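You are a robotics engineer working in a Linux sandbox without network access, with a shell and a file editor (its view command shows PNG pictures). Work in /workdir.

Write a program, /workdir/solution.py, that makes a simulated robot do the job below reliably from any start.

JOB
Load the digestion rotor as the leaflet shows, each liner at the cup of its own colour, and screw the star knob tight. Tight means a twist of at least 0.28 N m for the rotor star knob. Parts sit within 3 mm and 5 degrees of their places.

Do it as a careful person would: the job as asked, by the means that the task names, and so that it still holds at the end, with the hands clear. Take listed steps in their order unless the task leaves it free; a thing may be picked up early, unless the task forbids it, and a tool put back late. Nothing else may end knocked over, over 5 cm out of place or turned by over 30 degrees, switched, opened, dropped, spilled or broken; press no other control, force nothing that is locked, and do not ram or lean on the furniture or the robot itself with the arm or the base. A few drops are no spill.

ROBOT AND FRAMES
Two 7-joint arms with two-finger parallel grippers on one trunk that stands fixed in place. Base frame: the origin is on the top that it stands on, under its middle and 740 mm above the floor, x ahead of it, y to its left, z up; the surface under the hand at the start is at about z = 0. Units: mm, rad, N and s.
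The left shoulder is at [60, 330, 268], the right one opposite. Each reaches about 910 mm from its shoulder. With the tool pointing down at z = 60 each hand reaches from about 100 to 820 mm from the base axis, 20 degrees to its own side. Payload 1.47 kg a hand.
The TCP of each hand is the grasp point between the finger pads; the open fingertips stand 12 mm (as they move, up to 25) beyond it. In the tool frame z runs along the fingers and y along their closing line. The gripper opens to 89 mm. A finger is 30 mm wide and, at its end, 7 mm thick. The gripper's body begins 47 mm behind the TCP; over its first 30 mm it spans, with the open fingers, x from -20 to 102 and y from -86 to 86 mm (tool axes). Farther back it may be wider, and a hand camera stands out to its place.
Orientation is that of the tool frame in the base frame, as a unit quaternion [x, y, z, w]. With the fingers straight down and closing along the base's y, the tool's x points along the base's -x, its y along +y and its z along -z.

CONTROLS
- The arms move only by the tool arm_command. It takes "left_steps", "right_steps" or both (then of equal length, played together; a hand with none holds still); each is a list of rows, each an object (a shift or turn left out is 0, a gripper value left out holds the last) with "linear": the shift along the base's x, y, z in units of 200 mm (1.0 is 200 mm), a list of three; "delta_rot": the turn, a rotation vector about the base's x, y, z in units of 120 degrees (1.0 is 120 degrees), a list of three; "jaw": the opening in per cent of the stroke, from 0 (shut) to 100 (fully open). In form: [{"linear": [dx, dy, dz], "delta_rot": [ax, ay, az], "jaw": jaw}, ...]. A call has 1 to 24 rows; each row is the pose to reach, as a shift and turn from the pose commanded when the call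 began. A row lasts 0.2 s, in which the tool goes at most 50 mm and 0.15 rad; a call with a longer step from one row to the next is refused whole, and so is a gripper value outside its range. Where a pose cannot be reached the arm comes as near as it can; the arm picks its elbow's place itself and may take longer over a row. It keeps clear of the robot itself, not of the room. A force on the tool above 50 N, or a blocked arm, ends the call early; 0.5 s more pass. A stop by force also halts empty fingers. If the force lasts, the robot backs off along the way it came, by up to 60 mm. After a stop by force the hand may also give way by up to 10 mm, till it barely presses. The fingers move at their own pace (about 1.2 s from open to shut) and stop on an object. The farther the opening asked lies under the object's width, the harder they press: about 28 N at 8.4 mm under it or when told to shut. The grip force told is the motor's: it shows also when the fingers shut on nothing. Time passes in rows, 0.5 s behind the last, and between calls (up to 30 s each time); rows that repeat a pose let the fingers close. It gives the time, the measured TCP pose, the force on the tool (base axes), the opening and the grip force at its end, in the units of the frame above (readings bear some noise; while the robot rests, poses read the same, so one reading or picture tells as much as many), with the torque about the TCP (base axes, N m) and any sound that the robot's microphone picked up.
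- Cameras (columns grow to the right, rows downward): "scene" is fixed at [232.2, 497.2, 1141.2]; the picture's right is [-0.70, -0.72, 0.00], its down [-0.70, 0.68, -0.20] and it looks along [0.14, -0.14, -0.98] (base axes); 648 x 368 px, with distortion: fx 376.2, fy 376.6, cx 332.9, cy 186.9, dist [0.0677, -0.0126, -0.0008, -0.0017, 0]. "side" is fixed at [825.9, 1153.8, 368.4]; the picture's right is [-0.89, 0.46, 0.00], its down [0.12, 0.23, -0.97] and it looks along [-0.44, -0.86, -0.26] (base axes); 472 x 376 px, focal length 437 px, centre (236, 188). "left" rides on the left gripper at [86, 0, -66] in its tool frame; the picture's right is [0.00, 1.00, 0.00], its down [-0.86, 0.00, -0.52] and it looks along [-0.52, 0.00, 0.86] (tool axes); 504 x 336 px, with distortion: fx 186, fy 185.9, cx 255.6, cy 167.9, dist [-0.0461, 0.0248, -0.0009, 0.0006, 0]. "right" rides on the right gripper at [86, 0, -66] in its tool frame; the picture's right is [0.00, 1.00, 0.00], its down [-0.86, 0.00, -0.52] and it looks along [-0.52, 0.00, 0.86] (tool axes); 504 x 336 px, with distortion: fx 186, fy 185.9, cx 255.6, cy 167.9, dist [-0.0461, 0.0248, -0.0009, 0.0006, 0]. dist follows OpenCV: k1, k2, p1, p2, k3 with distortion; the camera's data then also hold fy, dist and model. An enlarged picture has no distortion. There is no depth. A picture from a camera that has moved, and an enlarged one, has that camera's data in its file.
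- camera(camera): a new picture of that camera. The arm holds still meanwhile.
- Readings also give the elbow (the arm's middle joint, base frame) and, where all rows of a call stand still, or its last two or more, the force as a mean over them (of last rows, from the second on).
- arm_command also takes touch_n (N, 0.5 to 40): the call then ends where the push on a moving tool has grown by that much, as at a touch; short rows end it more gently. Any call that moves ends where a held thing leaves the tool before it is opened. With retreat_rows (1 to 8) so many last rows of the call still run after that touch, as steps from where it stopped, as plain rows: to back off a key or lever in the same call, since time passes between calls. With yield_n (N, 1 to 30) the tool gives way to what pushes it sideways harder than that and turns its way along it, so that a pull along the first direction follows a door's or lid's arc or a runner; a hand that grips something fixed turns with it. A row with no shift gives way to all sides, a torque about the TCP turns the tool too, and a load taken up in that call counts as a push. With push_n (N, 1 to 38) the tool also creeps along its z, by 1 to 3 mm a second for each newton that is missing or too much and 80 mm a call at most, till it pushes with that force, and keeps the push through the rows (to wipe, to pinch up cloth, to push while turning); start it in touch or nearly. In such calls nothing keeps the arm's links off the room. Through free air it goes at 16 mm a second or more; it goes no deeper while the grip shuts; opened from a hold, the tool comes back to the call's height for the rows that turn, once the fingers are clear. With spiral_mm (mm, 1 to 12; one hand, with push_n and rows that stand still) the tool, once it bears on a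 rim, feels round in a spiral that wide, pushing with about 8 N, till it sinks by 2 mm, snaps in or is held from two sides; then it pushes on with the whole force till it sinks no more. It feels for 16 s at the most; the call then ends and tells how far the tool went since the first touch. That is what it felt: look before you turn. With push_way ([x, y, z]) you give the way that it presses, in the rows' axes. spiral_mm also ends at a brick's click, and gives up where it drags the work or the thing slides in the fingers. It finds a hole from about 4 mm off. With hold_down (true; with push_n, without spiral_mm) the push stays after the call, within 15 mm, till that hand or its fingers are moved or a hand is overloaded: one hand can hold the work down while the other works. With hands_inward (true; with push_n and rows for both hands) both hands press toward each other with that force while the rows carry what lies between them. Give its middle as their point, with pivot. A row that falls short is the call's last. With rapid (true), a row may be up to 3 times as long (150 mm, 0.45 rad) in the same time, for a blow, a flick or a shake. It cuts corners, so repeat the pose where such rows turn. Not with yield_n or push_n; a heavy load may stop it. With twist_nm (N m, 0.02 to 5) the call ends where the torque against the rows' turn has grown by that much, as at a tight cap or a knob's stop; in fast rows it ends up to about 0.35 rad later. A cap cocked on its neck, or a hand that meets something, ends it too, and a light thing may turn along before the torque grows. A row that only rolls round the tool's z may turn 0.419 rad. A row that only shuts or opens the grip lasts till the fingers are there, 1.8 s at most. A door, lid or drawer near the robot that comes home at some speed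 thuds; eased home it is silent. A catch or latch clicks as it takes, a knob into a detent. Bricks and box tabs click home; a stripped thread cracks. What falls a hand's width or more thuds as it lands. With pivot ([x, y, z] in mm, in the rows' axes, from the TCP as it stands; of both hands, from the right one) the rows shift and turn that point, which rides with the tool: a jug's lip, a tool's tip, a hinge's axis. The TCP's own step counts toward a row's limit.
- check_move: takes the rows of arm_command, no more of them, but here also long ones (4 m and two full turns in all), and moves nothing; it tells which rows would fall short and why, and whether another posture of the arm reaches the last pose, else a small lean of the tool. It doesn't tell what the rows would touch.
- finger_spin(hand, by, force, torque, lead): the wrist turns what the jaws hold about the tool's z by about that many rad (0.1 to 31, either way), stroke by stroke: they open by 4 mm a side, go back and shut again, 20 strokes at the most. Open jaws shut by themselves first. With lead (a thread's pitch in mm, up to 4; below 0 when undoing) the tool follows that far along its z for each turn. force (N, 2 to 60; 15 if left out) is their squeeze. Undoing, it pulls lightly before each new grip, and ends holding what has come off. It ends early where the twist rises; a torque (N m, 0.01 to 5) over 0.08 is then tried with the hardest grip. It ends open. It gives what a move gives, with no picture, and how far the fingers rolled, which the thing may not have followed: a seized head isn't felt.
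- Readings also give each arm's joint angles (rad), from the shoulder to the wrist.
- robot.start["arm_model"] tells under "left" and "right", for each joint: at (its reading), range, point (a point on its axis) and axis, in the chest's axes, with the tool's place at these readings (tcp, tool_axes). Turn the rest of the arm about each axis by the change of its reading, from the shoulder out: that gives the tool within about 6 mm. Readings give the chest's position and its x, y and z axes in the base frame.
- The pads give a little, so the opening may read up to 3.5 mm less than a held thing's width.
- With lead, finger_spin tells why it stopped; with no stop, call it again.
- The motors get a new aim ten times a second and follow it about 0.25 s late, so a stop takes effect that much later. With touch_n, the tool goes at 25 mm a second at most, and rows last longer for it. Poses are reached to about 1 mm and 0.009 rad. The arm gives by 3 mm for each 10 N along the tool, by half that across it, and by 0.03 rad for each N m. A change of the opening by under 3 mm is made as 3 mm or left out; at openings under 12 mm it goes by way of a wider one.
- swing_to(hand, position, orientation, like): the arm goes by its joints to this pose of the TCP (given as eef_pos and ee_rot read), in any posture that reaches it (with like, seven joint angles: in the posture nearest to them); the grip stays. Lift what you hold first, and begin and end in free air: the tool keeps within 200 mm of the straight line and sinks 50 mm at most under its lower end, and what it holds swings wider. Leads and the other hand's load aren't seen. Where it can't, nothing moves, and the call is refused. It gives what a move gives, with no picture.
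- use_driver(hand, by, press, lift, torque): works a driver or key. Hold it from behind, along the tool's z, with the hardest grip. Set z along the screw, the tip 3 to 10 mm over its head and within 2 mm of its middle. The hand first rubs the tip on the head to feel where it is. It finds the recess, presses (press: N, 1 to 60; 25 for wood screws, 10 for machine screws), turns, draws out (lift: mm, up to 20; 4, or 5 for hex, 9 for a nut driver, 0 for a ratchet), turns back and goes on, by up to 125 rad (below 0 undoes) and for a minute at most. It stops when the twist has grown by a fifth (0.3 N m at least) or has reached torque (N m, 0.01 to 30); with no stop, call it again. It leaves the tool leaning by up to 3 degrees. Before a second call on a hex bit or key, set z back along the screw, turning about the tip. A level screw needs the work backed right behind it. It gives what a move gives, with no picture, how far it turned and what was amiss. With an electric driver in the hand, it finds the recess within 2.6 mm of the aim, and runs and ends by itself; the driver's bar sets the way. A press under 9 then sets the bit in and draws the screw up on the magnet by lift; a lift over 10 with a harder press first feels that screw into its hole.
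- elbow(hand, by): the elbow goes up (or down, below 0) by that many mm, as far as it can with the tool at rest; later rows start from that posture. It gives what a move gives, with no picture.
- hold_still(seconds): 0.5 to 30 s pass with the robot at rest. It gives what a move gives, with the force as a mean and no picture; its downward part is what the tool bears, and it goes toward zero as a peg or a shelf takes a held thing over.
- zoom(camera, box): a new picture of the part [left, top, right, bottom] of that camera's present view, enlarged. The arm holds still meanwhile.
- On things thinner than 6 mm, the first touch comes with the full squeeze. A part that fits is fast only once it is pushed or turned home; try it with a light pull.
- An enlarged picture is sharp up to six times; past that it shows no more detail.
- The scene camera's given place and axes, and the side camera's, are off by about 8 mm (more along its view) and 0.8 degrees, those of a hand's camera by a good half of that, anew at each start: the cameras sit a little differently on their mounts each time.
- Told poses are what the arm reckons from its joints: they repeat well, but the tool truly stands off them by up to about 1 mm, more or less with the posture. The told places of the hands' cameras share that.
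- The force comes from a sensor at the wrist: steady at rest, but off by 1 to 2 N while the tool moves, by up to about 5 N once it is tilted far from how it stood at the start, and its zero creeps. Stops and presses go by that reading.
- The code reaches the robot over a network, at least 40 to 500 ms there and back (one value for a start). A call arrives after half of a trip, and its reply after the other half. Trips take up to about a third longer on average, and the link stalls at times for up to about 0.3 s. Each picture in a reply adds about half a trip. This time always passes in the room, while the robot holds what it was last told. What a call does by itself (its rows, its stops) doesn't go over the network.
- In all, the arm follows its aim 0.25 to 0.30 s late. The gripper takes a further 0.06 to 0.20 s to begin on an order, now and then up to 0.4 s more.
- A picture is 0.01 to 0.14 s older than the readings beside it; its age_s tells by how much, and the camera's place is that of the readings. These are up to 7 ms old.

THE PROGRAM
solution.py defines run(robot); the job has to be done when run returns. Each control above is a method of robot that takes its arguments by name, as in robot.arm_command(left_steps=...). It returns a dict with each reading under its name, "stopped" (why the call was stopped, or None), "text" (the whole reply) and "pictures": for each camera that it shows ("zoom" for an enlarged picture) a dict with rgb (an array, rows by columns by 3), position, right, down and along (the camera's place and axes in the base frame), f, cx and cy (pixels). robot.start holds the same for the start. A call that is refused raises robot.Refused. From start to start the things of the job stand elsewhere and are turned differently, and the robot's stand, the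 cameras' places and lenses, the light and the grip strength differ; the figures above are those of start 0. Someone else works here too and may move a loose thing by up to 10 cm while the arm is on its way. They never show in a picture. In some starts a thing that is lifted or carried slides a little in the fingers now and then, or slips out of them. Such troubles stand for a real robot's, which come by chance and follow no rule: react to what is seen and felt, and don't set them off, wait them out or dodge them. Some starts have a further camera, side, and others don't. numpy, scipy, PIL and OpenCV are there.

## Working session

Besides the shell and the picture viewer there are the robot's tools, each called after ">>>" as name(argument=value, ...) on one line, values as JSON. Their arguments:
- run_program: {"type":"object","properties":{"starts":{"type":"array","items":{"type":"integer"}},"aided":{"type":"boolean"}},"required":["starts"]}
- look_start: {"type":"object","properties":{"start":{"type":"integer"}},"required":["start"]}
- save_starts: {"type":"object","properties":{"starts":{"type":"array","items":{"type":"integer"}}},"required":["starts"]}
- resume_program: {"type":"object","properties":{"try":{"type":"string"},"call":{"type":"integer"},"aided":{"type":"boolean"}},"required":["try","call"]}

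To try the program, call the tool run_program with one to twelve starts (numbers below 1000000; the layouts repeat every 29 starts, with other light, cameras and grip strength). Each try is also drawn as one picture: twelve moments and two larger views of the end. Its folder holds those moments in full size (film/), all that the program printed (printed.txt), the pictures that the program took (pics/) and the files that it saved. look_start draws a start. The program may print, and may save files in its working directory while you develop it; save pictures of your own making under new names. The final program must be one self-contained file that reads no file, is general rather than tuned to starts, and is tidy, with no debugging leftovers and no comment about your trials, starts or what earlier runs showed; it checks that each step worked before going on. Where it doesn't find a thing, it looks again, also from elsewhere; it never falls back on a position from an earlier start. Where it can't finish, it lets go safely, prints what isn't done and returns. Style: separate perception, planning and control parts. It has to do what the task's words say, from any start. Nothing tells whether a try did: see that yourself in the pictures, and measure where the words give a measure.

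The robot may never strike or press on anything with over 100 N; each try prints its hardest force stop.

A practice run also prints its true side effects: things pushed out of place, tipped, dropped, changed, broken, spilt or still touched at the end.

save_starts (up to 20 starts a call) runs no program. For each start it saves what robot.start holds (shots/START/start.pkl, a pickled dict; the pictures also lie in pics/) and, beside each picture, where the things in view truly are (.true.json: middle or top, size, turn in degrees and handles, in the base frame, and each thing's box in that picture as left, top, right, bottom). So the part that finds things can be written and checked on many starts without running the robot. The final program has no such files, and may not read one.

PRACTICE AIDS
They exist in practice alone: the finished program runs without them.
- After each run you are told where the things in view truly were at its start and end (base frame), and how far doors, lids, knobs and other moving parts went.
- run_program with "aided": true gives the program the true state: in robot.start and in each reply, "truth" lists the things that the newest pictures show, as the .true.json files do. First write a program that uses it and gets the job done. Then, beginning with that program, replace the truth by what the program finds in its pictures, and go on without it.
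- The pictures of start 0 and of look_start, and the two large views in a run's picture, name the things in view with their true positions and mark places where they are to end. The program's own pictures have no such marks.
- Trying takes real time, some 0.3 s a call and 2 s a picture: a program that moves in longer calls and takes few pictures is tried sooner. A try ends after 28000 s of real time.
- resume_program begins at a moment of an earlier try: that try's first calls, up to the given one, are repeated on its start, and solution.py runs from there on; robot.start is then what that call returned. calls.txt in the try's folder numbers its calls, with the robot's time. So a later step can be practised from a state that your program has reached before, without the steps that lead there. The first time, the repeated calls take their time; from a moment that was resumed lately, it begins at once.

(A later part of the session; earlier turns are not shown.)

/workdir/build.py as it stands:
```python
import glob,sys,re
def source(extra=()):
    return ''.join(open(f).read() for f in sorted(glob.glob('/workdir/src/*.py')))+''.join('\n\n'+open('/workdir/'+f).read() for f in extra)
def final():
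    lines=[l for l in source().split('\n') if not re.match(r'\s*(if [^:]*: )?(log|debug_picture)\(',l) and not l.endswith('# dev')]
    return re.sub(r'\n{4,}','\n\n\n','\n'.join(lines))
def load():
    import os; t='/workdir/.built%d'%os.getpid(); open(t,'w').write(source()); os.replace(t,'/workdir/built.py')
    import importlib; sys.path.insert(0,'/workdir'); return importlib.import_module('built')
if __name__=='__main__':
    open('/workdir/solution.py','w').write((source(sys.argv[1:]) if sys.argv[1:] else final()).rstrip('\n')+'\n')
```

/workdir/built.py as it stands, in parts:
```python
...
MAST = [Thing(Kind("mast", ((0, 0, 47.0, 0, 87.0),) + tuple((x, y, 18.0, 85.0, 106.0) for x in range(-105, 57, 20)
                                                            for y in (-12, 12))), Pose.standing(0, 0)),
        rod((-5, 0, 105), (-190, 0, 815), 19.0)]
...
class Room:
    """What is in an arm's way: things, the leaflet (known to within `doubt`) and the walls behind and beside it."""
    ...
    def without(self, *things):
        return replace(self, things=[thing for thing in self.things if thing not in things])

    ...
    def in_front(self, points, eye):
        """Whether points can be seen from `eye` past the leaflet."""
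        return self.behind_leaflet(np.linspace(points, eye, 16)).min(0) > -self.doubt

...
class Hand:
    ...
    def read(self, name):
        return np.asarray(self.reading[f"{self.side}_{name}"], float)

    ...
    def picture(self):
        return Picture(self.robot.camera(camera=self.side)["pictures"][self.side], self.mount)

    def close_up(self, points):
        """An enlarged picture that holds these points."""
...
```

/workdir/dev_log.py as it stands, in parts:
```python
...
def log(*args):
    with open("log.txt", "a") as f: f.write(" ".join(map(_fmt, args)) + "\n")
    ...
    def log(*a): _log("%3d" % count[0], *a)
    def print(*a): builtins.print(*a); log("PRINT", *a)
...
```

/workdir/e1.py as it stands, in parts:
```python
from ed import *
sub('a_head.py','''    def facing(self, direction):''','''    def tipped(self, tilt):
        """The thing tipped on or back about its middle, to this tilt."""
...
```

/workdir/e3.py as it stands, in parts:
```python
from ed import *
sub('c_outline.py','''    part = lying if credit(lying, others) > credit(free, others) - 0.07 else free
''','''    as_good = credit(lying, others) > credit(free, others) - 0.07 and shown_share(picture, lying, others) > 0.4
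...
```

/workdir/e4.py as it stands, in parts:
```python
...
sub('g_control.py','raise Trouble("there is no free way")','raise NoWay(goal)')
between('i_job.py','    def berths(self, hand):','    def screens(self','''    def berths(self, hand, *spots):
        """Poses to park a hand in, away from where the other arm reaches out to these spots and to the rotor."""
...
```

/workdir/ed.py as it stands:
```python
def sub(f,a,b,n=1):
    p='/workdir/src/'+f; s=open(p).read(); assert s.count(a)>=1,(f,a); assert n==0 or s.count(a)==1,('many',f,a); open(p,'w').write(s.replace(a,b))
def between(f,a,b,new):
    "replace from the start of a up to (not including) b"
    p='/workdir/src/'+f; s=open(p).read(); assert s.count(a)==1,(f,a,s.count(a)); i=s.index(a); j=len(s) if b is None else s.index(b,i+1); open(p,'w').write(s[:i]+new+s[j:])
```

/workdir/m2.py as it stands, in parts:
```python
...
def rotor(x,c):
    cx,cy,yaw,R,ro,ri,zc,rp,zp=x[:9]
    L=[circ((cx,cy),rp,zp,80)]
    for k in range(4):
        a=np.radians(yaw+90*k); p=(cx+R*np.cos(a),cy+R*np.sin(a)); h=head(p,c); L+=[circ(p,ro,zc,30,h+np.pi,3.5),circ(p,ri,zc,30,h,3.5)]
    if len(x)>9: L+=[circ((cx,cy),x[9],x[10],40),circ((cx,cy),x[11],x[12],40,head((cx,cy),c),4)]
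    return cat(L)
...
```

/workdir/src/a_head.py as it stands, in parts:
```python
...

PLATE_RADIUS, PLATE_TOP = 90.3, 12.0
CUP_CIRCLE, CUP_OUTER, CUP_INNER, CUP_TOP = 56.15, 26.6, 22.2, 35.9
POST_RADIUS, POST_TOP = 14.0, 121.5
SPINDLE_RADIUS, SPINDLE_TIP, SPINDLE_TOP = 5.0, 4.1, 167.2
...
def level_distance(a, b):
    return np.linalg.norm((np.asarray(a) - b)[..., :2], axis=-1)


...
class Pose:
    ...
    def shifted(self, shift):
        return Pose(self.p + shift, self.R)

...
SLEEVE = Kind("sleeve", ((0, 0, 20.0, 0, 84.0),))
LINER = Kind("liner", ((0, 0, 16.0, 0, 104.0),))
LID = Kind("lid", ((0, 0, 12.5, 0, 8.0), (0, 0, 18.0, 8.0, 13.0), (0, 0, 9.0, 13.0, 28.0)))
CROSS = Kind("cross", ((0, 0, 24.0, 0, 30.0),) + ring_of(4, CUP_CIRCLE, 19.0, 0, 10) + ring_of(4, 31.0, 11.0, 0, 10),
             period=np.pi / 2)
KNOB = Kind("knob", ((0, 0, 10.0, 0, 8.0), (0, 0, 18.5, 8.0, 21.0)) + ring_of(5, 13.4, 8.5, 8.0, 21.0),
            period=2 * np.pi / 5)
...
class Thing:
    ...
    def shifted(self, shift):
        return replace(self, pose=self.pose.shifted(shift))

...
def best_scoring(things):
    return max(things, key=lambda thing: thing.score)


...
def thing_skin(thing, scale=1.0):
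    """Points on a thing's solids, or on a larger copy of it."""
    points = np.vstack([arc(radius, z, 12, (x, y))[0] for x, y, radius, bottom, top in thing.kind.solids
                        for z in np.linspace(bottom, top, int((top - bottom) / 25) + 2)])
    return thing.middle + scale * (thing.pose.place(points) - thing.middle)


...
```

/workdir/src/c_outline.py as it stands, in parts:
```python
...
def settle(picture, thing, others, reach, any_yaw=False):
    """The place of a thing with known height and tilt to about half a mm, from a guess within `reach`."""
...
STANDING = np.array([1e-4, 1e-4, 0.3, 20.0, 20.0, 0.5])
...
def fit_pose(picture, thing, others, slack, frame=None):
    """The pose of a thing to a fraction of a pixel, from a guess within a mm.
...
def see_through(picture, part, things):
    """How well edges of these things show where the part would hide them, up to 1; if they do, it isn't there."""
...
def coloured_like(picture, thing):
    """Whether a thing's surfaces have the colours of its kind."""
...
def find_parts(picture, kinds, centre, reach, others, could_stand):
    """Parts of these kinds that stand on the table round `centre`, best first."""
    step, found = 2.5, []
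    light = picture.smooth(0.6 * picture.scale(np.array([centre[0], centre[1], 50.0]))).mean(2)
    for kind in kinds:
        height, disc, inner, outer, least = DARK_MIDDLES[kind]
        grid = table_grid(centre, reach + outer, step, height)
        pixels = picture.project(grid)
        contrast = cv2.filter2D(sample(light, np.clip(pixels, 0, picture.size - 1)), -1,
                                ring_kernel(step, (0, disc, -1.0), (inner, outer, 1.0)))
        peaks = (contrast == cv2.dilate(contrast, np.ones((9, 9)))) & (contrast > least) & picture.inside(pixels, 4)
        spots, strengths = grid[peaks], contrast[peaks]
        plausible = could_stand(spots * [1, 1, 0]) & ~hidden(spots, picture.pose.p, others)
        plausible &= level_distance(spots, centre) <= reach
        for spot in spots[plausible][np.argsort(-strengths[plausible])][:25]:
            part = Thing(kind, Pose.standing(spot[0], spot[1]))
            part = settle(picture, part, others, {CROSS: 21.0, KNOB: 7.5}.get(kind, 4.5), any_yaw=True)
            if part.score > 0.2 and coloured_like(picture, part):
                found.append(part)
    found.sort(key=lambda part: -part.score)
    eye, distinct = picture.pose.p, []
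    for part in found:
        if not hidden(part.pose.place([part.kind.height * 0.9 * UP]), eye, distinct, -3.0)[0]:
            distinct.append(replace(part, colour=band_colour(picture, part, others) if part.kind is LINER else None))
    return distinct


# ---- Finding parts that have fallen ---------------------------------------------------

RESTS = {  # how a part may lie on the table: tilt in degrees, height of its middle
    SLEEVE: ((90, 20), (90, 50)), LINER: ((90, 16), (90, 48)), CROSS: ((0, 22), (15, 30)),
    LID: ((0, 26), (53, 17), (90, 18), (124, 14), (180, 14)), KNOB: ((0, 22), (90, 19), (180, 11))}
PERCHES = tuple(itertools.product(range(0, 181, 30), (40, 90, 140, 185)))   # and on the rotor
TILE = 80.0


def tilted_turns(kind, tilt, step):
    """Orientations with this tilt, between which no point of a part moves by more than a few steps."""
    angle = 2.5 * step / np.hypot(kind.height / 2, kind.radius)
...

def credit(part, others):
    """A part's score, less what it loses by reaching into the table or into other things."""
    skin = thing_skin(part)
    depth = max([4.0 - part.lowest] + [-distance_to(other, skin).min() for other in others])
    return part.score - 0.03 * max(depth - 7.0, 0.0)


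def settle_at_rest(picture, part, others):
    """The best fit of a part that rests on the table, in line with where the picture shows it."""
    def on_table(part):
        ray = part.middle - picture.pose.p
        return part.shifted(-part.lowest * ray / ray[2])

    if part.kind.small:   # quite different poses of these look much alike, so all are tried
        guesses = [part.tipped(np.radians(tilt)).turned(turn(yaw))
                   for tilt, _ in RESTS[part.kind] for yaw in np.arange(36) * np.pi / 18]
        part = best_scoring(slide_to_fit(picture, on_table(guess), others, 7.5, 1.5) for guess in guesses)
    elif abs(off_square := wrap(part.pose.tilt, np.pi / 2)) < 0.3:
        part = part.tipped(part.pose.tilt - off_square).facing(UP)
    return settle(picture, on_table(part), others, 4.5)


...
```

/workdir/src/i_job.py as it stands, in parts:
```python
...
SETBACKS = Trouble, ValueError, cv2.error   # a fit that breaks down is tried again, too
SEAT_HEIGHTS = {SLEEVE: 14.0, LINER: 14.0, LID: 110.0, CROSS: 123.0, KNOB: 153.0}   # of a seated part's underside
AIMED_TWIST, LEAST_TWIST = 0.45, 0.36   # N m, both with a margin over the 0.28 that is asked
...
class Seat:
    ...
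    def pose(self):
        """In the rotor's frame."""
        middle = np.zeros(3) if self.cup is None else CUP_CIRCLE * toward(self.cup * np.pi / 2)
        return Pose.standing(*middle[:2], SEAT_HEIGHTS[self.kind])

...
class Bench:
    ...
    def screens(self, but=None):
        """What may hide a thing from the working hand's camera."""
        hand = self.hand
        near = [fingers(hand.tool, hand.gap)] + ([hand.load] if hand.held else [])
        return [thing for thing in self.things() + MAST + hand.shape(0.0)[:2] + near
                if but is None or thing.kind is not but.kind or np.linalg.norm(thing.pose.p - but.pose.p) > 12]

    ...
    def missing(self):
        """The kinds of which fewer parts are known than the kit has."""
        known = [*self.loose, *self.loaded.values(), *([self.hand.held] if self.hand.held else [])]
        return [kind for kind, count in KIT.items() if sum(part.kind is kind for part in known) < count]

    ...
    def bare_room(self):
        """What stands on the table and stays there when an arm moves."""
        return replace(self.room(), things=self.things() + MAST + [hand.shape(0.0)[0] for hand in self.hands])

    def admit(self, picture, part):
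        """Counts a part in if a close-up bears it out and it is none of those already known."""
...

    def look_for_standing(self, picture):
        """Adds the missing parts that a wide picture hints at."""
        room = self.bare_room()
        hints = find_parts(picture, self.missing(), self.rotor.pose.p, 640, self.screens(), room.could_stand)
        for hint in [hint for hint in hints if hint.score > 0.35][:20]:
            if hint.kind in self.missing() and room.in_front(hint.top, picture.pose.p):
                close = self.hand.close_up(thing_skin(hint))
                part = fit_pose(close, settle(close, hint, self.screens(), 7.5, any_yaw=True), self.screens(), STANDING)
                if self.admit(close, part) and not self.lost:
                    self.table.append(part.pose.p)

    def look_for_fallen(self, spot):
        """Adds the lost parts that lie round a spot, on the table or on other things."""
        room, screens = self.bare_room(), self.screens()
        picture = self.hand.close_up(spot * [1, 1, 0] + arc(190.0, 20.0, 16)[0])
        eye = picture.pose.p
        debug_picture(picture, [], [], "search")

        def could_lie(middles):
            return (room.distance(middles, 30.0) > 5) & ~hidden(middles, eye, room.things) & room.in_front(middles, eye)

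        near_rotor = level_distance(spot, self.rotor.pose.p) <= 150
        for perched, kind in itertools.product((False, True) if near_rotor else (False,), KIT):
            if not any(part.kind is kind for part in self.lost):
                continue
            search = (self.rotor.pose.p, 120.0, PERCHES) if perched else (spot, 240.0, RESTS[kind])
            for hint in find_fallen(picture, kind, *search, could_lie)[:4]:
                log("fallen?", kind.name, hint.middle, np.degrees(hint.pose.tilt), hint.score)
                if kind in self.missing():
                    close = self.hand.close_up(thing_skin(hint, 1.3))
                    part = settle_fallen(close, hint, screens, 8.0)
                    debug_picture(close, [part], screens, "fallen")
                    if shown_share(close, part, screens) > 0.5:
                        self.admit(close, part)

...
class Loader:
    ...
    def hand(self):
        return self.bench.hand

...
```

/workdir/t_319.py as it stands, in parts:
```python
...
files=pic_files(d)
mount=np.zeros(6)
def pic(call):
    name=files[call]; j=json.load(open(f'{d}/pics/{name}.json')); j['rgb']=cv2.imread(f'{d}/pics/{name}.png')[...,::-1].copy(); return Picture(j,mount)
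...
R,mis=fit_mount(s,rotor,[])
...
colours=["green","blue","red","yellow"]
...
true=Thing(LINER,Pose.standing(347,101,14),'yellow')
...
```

```bash
cd /workdir && python3 - <<'E'
from ed import *
sub('a_head.py','PLATE_RADIUS, PLATE_TOP = 90.3, 12.0\n','PLATE_RADIUS, PLATE_TOP = 90.3, 12.0\nPLATE_FLOOR = 14.0   # of the underside of a part that stands on the plate\n')
sub('c_outline.py','''    return distinct

''','''    return distinct


def settle_standing(picture, part, others, rotor):
    """The best fit of a part on the table or on the rotor's plate, in line with where it seems to stand."""
    ray, fits = part.top - picture.pose.p, [replace(part, score=0.0)]
    for floor in (0.0, PLATE_FLOOR):
        guess = part.shifted(floor * ray / ray[2])
        over_plate = level_distance(guess.pose.p, rotor.pose.p) < PLATE_RADIUS + 8
        if over_plate == (floor == PLATE_FLOOR):
            fits.append(fit_pose(picture, settle(picture, guess, others, 7.5, any_yaw=True), others, STANDING))
    return best_scoring(fits)

''')
between('i_job.py','    def look_for_standing(self, picture):','    def look_for_fallen','''    def look_for_standing(self, picture):
        """Adds the missing parts that a wide picture hints at. A lost one may have landed on the rotor's plate."""
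        room = self.bare_room().without(self.rotor) if self.lost else self.bare_room()
        hints = find_parts(picture, self.missing(), self.rotor.pose.p, 640, self.screens(), room.could_stand)
        for hint in [hint for hint in hints if hint.score > 0.35][:20]:
            if hint.kind in self.missing() and room.in_front(hint.top, picture.pose.p):
                close = self.hand.close_up(thing_skin(hint, 1.15 if self.lost else 1.0))
                part = settle_standing(close, hint, self.screens(), self.rotor)
                if self.admit(close, part) and part.stands and not self.lost:
                    self.table.append(part.pose.p)

''')
sub('i_job.py','SEAT_HEIGHTS = {SLEEVE: 14.0, LINER: 14.0, LID: 110.0, CROSS: 123.0, KNOB: 153.0}   # of a seated part\'s underside',
 'SEAT_HEIGHTS = {SLEEVE: PLATE_FLOOR, LINER: PLATE_FLOOR, LID: 110.0, CROSS: 123.0, KNOB: 153.0}   # of the undersides')
E
cat > t_319c.py <<'E'
from t_319 import *
room=Room(others+MAST,L,6.0).without(R)
keys=sorted(files)
for c in [k for k in keys if 225<=k<=380 and 'left' in files[k]]:
    p=pic(c)
    H=find_parts(p,[LINER,SLEEVE,LID,KNOB],R.pose.p,130,others,room.could_stand)
    H=[h for h in H if h.score>.35]
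    print(c,p.pose.p.round(),[(h.kind.name,h.pose.p.round().tolist(),round(h.score,2),(lambda f:(f.pose.p.round().tolist(),round(f.score,2)))(settle_standing(p,h,others,R))) for h in H if level_distance(h.pose.p,R.pose.p)<125])
p=pic(370)
ray=true.top-p.pose.p; ghost=true.shifted(-14*ray/ray[2]); print(ghost.pose.p, fit_pose(p,settle(p,ghost,others,7.5),others,STANDING).score)
f=settle_standing(p,ghost,others,R); print(f.pose.p,f.score,coloured_like(p,f),see_through(p,f,others))
E
python3 t_319c.py
```

```text
[ 0.   -0.01 -0.   -2.01 -5.12  6.03] [407.35 162.72   0.  ] 0.19344639740680541
225 [494.  63. 328.] [('liner', [340.0, 102.0, 0.0], 0.85, ([347.0, 101.0, 13.0], 0.79)), ('sleeve', [374.0, 145.0, 0.0], 0.62, ([380.0, 142.0, 14.0], 0.55)), ('lid', [415.0, 194.0, 0.0], 0.5, ([419.0, 188.0, 14.0], 0.35)), ('sleeve', [422.0, 194.0, 0.0], 0.48, ([424.0, 189.0, 14.0], 0.34)), ('liner', [427.0, 132.0, 0.0], 0.38, ([437.0, 137.0, 14.0], 0.4))]
227 [410. 193. 379.] [('liner', [346.0, 96.0, 0.0], 0.74, ([348.0, 100.0, 13.0], 0.65)), ('sleeve', [411.0, 126.0, 0.0], 0.55, ([409.0, 121.0, 14.0], 0.57)), ('knob', [370.0, 105.0, 0.0], 0.43, ([368.0, 115.0, 14.0], 0.35)), ('liner', [367.0, 173.0, 0.0], 0.39, ([360.0, 167.0, 14.0], 0.57)), ('knob', [424.0, 192.0, 0.0], 0.38, ([424.0, 192.0, 14.0], 0.27))]
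239 [504. 125. 379.] [('liner', [341.0, 99.0, 0.0], 0.78, ([347.0, 101.0, 13.0], 0.72)), ('sleeve', [425.0, 100.0, 0.0], 0.47, ([425.0, 110.0, 14.0], 0.6))]
247 [441.  22. 379.] [('liner', [344.0, 104.0, 0.0], 0.77, ([348.0, 101.0, 13.0], 0.75)), ('sleeve', [468.0, 133.0, 0.0], 0.36, ([460.0, 135.0, 14.0], 0.42))]
255 [337.  71. 379.] [('liner', [348.0, 102.0, 0.0], 0.95, ([349.0, 101.0, 14.0], 0.93)), ('sleeve', [445.0, 151.0, 0.0], 0.71, ([439.0, 145.0, 14.0], 0.52)), ('sleeve', [400.0, 85.0, 0.0], 0.41, ([393.0, 93.0, 14.0], 0.5))]
263 [337.  71. 378.] [('liner', [348.0, 102.0, 0.0], 0.93, ([349.0, 101.0, 14.0], 0.91)), ('sleeve', [435.0, 148.0, 0.0], 0.4, ([439.0, 145.0, 14.0], 0.49)), ('sleeve', [404.0, 85.0, 0.0], 0.37, ([393.0, 93.0, 14.0], 0.51))]
270 [443.  21. 378.] [('liner', [345.0, 106.0, 0.0], 0.78, ([348.0, 102.0, 13.0], 0.75))]
278 [504. 124. 379.] [('liner', [341.0, 99.0, 0.0], 0.78, ([347.0, 101.0, 13.0], 0.72)), ('sleeve', [425.0, 100.0, 0.0], 0.47, ([425.0, 110.0, 14.0], 0.63))]
285 [410. 193. 379.] [('liner', [346.0, 96.0, 0.0], 0.76, ([348.0, 100.0, 13.0], 0.65)), ('sleeve', [410.0, 126.0, 0.0], 0.57, ([408.0, 122.0, 14.0], 0.57)), ('knob', [369.0, 106.0, 0.0], 0.46, ([372.0, 110.0, 14.0], 0.38)), ('knob', [424.0, 195.0, 0.0], 0.36, ([423.0, 193.0, 14.0], 0.26))]
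300 [410. 193. 379.] [('liner', [346.0, 96.0, 0.0], 0.76, ([348.0, 100.0, 13.0], 0.67)), ('sleeve', [410.0, 126.0, 0.0], 0.55, ([408.0, 122.0, 14.0], 0.58)), ('knob', [369.0, 106.0, 0.0], 0.43, ([368.0, 115.0, 14.0], 0.35)), ('knob', [424.0, 193.0, 0.0], 0.37, ([423.0, 193.0, 14.0], 0.27))]
312 [504. 125. 379.] [('liner', [341.0, 99.0, 0.0], 0.76, ([347.0, 100.0, 13.0], 0.7)), ('sleeve', [425.0, 100.0, 0.0], 0.46, ([424.0, 110.0, 14.0], 0.6)), ('liner', [401.0, 141.0, 0.0], 0.38, ([408.0, 138.0, 14.0], 0.19))]
321 [444.  22. 379.] [('liner', [345.0, 106.0, 0.0], 0.77, ([348.0, 101.0, 13.0], 0.74))]
328 [337.  72. 379.] [('liner', [348.0, 102.0, 0.0], 0.94, ([349.0, 101.0, 14.0], 0.9)), ('sleeve', [403.0, 85.0, 0.0], 0.39, ([393.0, 94.0, 14.0], 0.53))]
335 [331. 120. 378.] [('liner', [349.0, 101.0, 0.0], 0.92, ([349.0, 101.0, 14.0], 0.9)), ('sleeve', [440.0, 152.0, 0.0], 0.67, ([434.0, 151.0, 14.0], 0.48)), ('sleeve', [390.0, 101.0, 0.0], 0.42, ([396.0, 107.0, 14.0], 0.67))]
346 [441.  82. 379.] [('liner', [342.0, 103.0, 0.0], 0.72, ([347.0, 101.0, 13.0], 0.68)), ('knob', [366.0, 108.0, 0.0], 0.39, ([369.0, 108.0, 14.0], 0.35))]
353 [491. 191. 379.] [('liner', [342.0, 95.0, 0.0], 0.81, ([348.0, 100.0, 13.0], 0.77)), ('sleeve', [426.0, 123.0, 0.0], 0.62, ([423.0, 122.0, 14.0], 0.48)), ('lid', [360.0, 107.0, 0.0], 0.49, ([367.0, 111.0, 14.0], 0.43))]
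362 [389. 249. 378.] [('liner', [346.0, 95.0, 0.0], 0.74, ([349.0, 100.0, 13.0], 0.68))]
369 [575. 289. 378.] [('liner', [336.0, 93.0, 0.0], 0.84, ([337.0, 92.0, -0.0], 0.81)), ('sleeve', [433.0, 133.0, 0.0], 0.38, ([437.0, 138.0, 14.0], 0.43))]
374 [298.  15. 267.] [('liner', [352.0, 106.0, 0.0], 0.89, ([349.0, 100.0, 15.0], 0.94))]
376 [298.  15. 267.] [('liner', [352.0, 107.0, 0.0], 0.9, ([349.0, 100.0, 15.0], 0.95))]
378 [253.  71. 379.] [('liner', [352.0, 102.0, 0.0], 0.89, ([349.0, 101.0, 15.0], 0.9)), ('sleeve', [435.0, 151.0, 0.0], 0.68, ([428.0, 148.0, 14.0], 0.42))]
[334.72  90.88   0.  ] 0.7415151401087294
[348.72 102.19  13.84] 0.9333138783694727 True 0.0
```

```bash
cd /workdir && python3 - <<'E'
from ed import *
sub('c_outline.py','''            fits.append(fit_pose(picture, settle(picture, guess, others, 7.5, any_yaw=True), others, STANDING))
''','''            fit = fit_pose(picture, settle(picture, guess, others, 7.5, any_yaw=True), others, STANDING)
            fits.append(replace(fit, score=credit(fit, others)))
''')
# credit is now used by both searches
s=open('src/c_outline.py').read()
i=s.index('def credit(part, others):'); j=s.index('def settle_at_rest')
block=s[i:j]; s=s[:i]+s[j:]
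k=s.index('def settle_standing'); s=s[:k]+block+s[k:]
open('src/c_outline.py','w').write(s)
E
python3 t_319c.py | cut -c1-330 | head -12
cat > dev_resume319.py <<'E'
E
python3 - <<'E'
import re
src=open('/workdir/mk_resume.py').read()
print(src.count('log.txt'))
E
```

```text
[ 0.   -0.01 -0.   -2.01 -5.12  6.03] [407.35 162.72   0.  ] 0.19344639740680541
225 [494.  63. 328.] [('liner', [340.0, 102.0, 0.0], 0.85, ([347.0, 101.0, 13.0], 0.79)), ('sleeve', [374.0, 145.0, 0.0], 0.62, ([380.0, 142.0, 14.0], np.float64(0.42))), ('lid', [415.0, 194.0, 0.0], 0.5, ([419.0, 188.0, 14.0], np.float64(0.25))), ('sleeve', [422.0, 194.0, 0.0], 0.48, ([424.0, 189.0, 14.0], np.float64(0.25))), (
227 [410. 193. 379.] [('liner', [346.0, 96.0, 0.0], 0.74, ([348.0, 100.0, 13.0], 0.65)), ('sleeve', [411.0, 126.0, 0.0], 0.55, ([409.0, 121.0, 14.0], np.float64(0.36))), ('knob', [370.0, 105.0, 0.0], 0.43, ([368.0, 115.0, 14.0], 0.35)), ('liner', [367.0, 173.0, 0.0], 0.39, ([360.0, 167.0, 14.0], np.float64(0.35))), ('knob', [424
239 [504. 125. 379.] [('liner', [341.0, 99.0, 0.0], 0.78, ([347.0, 101.0, 13.0], 0.72)), ('sleeve', [425.0, 100.0, 0.0], 0.47, ([425.0, 110.0, 14.0], np.float64(0.33)))]
247 [441.  22. 379.] [('liner', [344.0, 104.0, 0.0], 0.77, ([348.0, 101.0, 13.0], 0.75)), ('sleeve', [468.0, 133.0, 0.0], 0.36, ([460.0, 135.0, 14.0], np.float64(0.22)))]
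255 [337.  71. 379.] [('liner', [348.0, 102.0, 0.0], 0.95, ([349.0, 101.0, 14.0], 0.93)), ('sleeve', [445.0, 151.0, 0.0], 0.71, ([439.0, 145.0, 14.0], np.float64(0.31))), ('sleeve', [400.0, 85.0, 0.0], 0.41, ([393.0, 93.0, 14.0], np.float64(0.18)))]
263 [337.  71. 378.] [('liner', [348.0, 102.0, 0.0], 0.93, ([349.0, 101.0, 14.0], 0.91)), ('sleeve', [435.0, 148.0, 0.0], 0.4, ([439.0, 145.0, 14.0], np.float64(0.28))), ('sleeve', [404.0, 85.0, 0.0], 0.37, ([393.0, 93.0, 14.0], np.float64(0.19)))]
270 [443.  21. 378.] [('liner', [345.0, 106.0, 0.0], 0.78, ([348.0, 102.0, 13.0], 0.75))]
278 [504. 124. 379.] [('liner', [341.0, 99.0, 0.0], 0.78, ([347.0, 101.0, 13.0], 0.72)), ('sleeve', [425.0, 100.0, 0.0], 0.47, ([425.0, 110.0, 14.0], np.float64(0.36)))]
285 [410. 193. 379.] [('liner', [346.0, 96.0, 0.0], 0.76, ([348.0, 100.0, 13.0], 0.65)), ('sleeve', [410.0, 126.0, 0.0], 0.57, ([408.0, 122.0, 14.0], np.float64(0.33))), ('knob', [369.0, 106.0, 0.0], 0.46, ([372.0, 110.0, 14.0], np.float64(0.28))), ('knob', [424.0, 195.0, 0.0], 0.36, ([423.0, 193.0, 14.0], np.float64(0.06)))]
300 [410. 193. 379.] [('liner', [346.0, 96.0, 0.0], 0.76, ([348.0, 100.0, 13.0], 0.67)), ('sleeve', [410.0, 126.0, 0.0], 0.55, ([408.0, 122.0, 14.0], np.float64(0.34))), ('knob', [369.0, 106.0, 0.0], 0.43, ([368.0, 115.0, 14.0], 0.35)), ('knob', [424.0, 193.0, 0.0], 0.37, ([423.0, 193.0, 14.0], np.float64(0.07)))]
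312 [504. 125. 379.] [('liner', [341.0, 99.0, 0.0], 0.76, ([347.0, 100.0, 13.0], 0.7)), ('sleeve', [425.0, 100.0, 0.0], 0.46, ([424.0, 110.0, 14.0], np.float64(0.36))), ('liner', [401.0, 141.0, 0.0], 0.38, ([408.0, 138.0, 14.0], np.float64(0.07)))]
1
```

```bash
cd /workdir && python3 - <<'E'
from t_319 import *
L=["20 calibration left [%s] [%s]"%(" ".join("%.3f"%(1e3*x) for x in mount[:3])," ".join("%.3f"%x for x in mount[3:]))]
L+=[f"100 seated sleeve at the {c} cup [" for c in colours]+[f"200 seated liner at the {c} cup [" for c in colours[:3]]
L+=["211 choice left","212 pick liner","223 lost at [350 105 0]"]
open('/workdir/runs/066_start319/log.txt','w').write("\n".join(L)+"\n")
E
python3 mk_resume.py runs/066_start319 223; head -c 0 solution.py; grep -n "b.loaded\[seat\]" dev_resume.py | cut -c1-260
```

```text
[ 0.   -0.01 -0.   -2.01 -5.12  6.03] [407.35 162.72   0.  ] 0.19344639740680541
21:            if str(seat) in ['sleeve at the green cup', 'sleeve at the blue cup', 'sleeve at the red cup', 'sleeve at the yellow cup', 'liner at the green cup', 'liner at the blue cup', 'liner at the red cup']: b.loaded[seat] = Thing(seat.kind, seat.pose, s
```

>>> resume_program(try="066_start319", call=223)

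```text
start 319: the program ran to its end; ended at 924 s after 282 calls; force stops 0; side effects: none; picture: runs/068_start319/film.png
truly, at the start (base frame, mm): digestion rotor middle [406.0, 163.0, 84.0], turned 47.0 degrees; pressure sleeve middle [552.0, 249.0, 42.0], turned -98.0 degrees; red banded liner middle [303.0, 27.0, 52.0], turned 50.0 degrees; liner lid middle [488.0, 283.0, 14.0], turned -3.0 degrees; pressure sleeve middle [302.0, 374.0, 42.0], turned -142.0 degrees; yellow banded liner middle [229.0, 87.0, 52.0], turned -11.0 degrees; liner lid middle [419.0, 478.0, 14.0], turned 6.0 degrees; pressure sleeve middle [450.0, 351.0, 42.0], turned -161.0 degrees; green banded liner middle [277.0, -40.0, 52.0], turned -52.0 degrees; liner lid middle [206.0, 327.0, 14.0], turned 115.0 degrees; pressure sleeve middle [725.0, 315.0, 42.0], turned -88.0 degrees; blue banded liner middle [143.0, 120.0, 52.0], turned 31.0 degrees; liner lid middle [280.0, 224.0, 14.0], turned 34.0 degrees; rotor clamping cross middle [706.0, 495.0, 15.0], turned 27.0 degrees; rotor star knob middle [183.0, -108.0, 11.0], turned 150.0 degrees; leaflet middle [552.0, -7.0, 133.0], turned -137.0 degrees
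truly, at the end (base frame, mm): digestion rotor middle [406.0, 163.0, 84.0], turned 47.0 degrees; pressure sleeve middle [408.0, 107.0, 56.0], turned -136.0 degrees; red banded liner middle [409.0, 107.0, 66.0], turned 44.0 degrees; liner lid middle [350.0, 161.0, 124.0], turned -102.0 degrees; pressure sleeve middle [350.0, 161.0, 56.0], turned 60.0 degrees; yellow banded liner middle [463.0, 164.0, 66.0], turned 130.0 degrees; liner lid middle [404.0, 219.0, 124.0], turned 28.0 degrees; pressure sleeve middle [404.0, 219.0, 56.0], turned -100.0 degrees; green banded liner middle [404.0, 219.0, 66.0], turned 67.0 degrees; liner lid middle [463.0, 164.0, 124.0], turned 97.0 degrees; pressure sleeve middle [463.0, 164.0, 56.0], turned -116.0 degrees; blue banded liner middle [350.0, 161.0, 66.0], turned -42.0 degrees; liner lid middle [409.0, 106.0, 124.0], turned 76.0 degrees; rotor clamping cross middle [407.0, 163.0, 138.0], turned -43.0 degrees; rotor star knob middle [406.0, 163.0, 164.0], turned 160.0 degrees
The rotor is loaded and the knob tightened to 0.45 N m.
real 428 s, cpu 18 s, calls 282
```

```bash
cd /workdir && python3 build.py && python3 lint.py && awk 'length>120' solution.py; cp solution.py final_v3.py; python3 build.py dev_log.py; cp -r src src_bak15
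```

```text
unused []
undefined []
```

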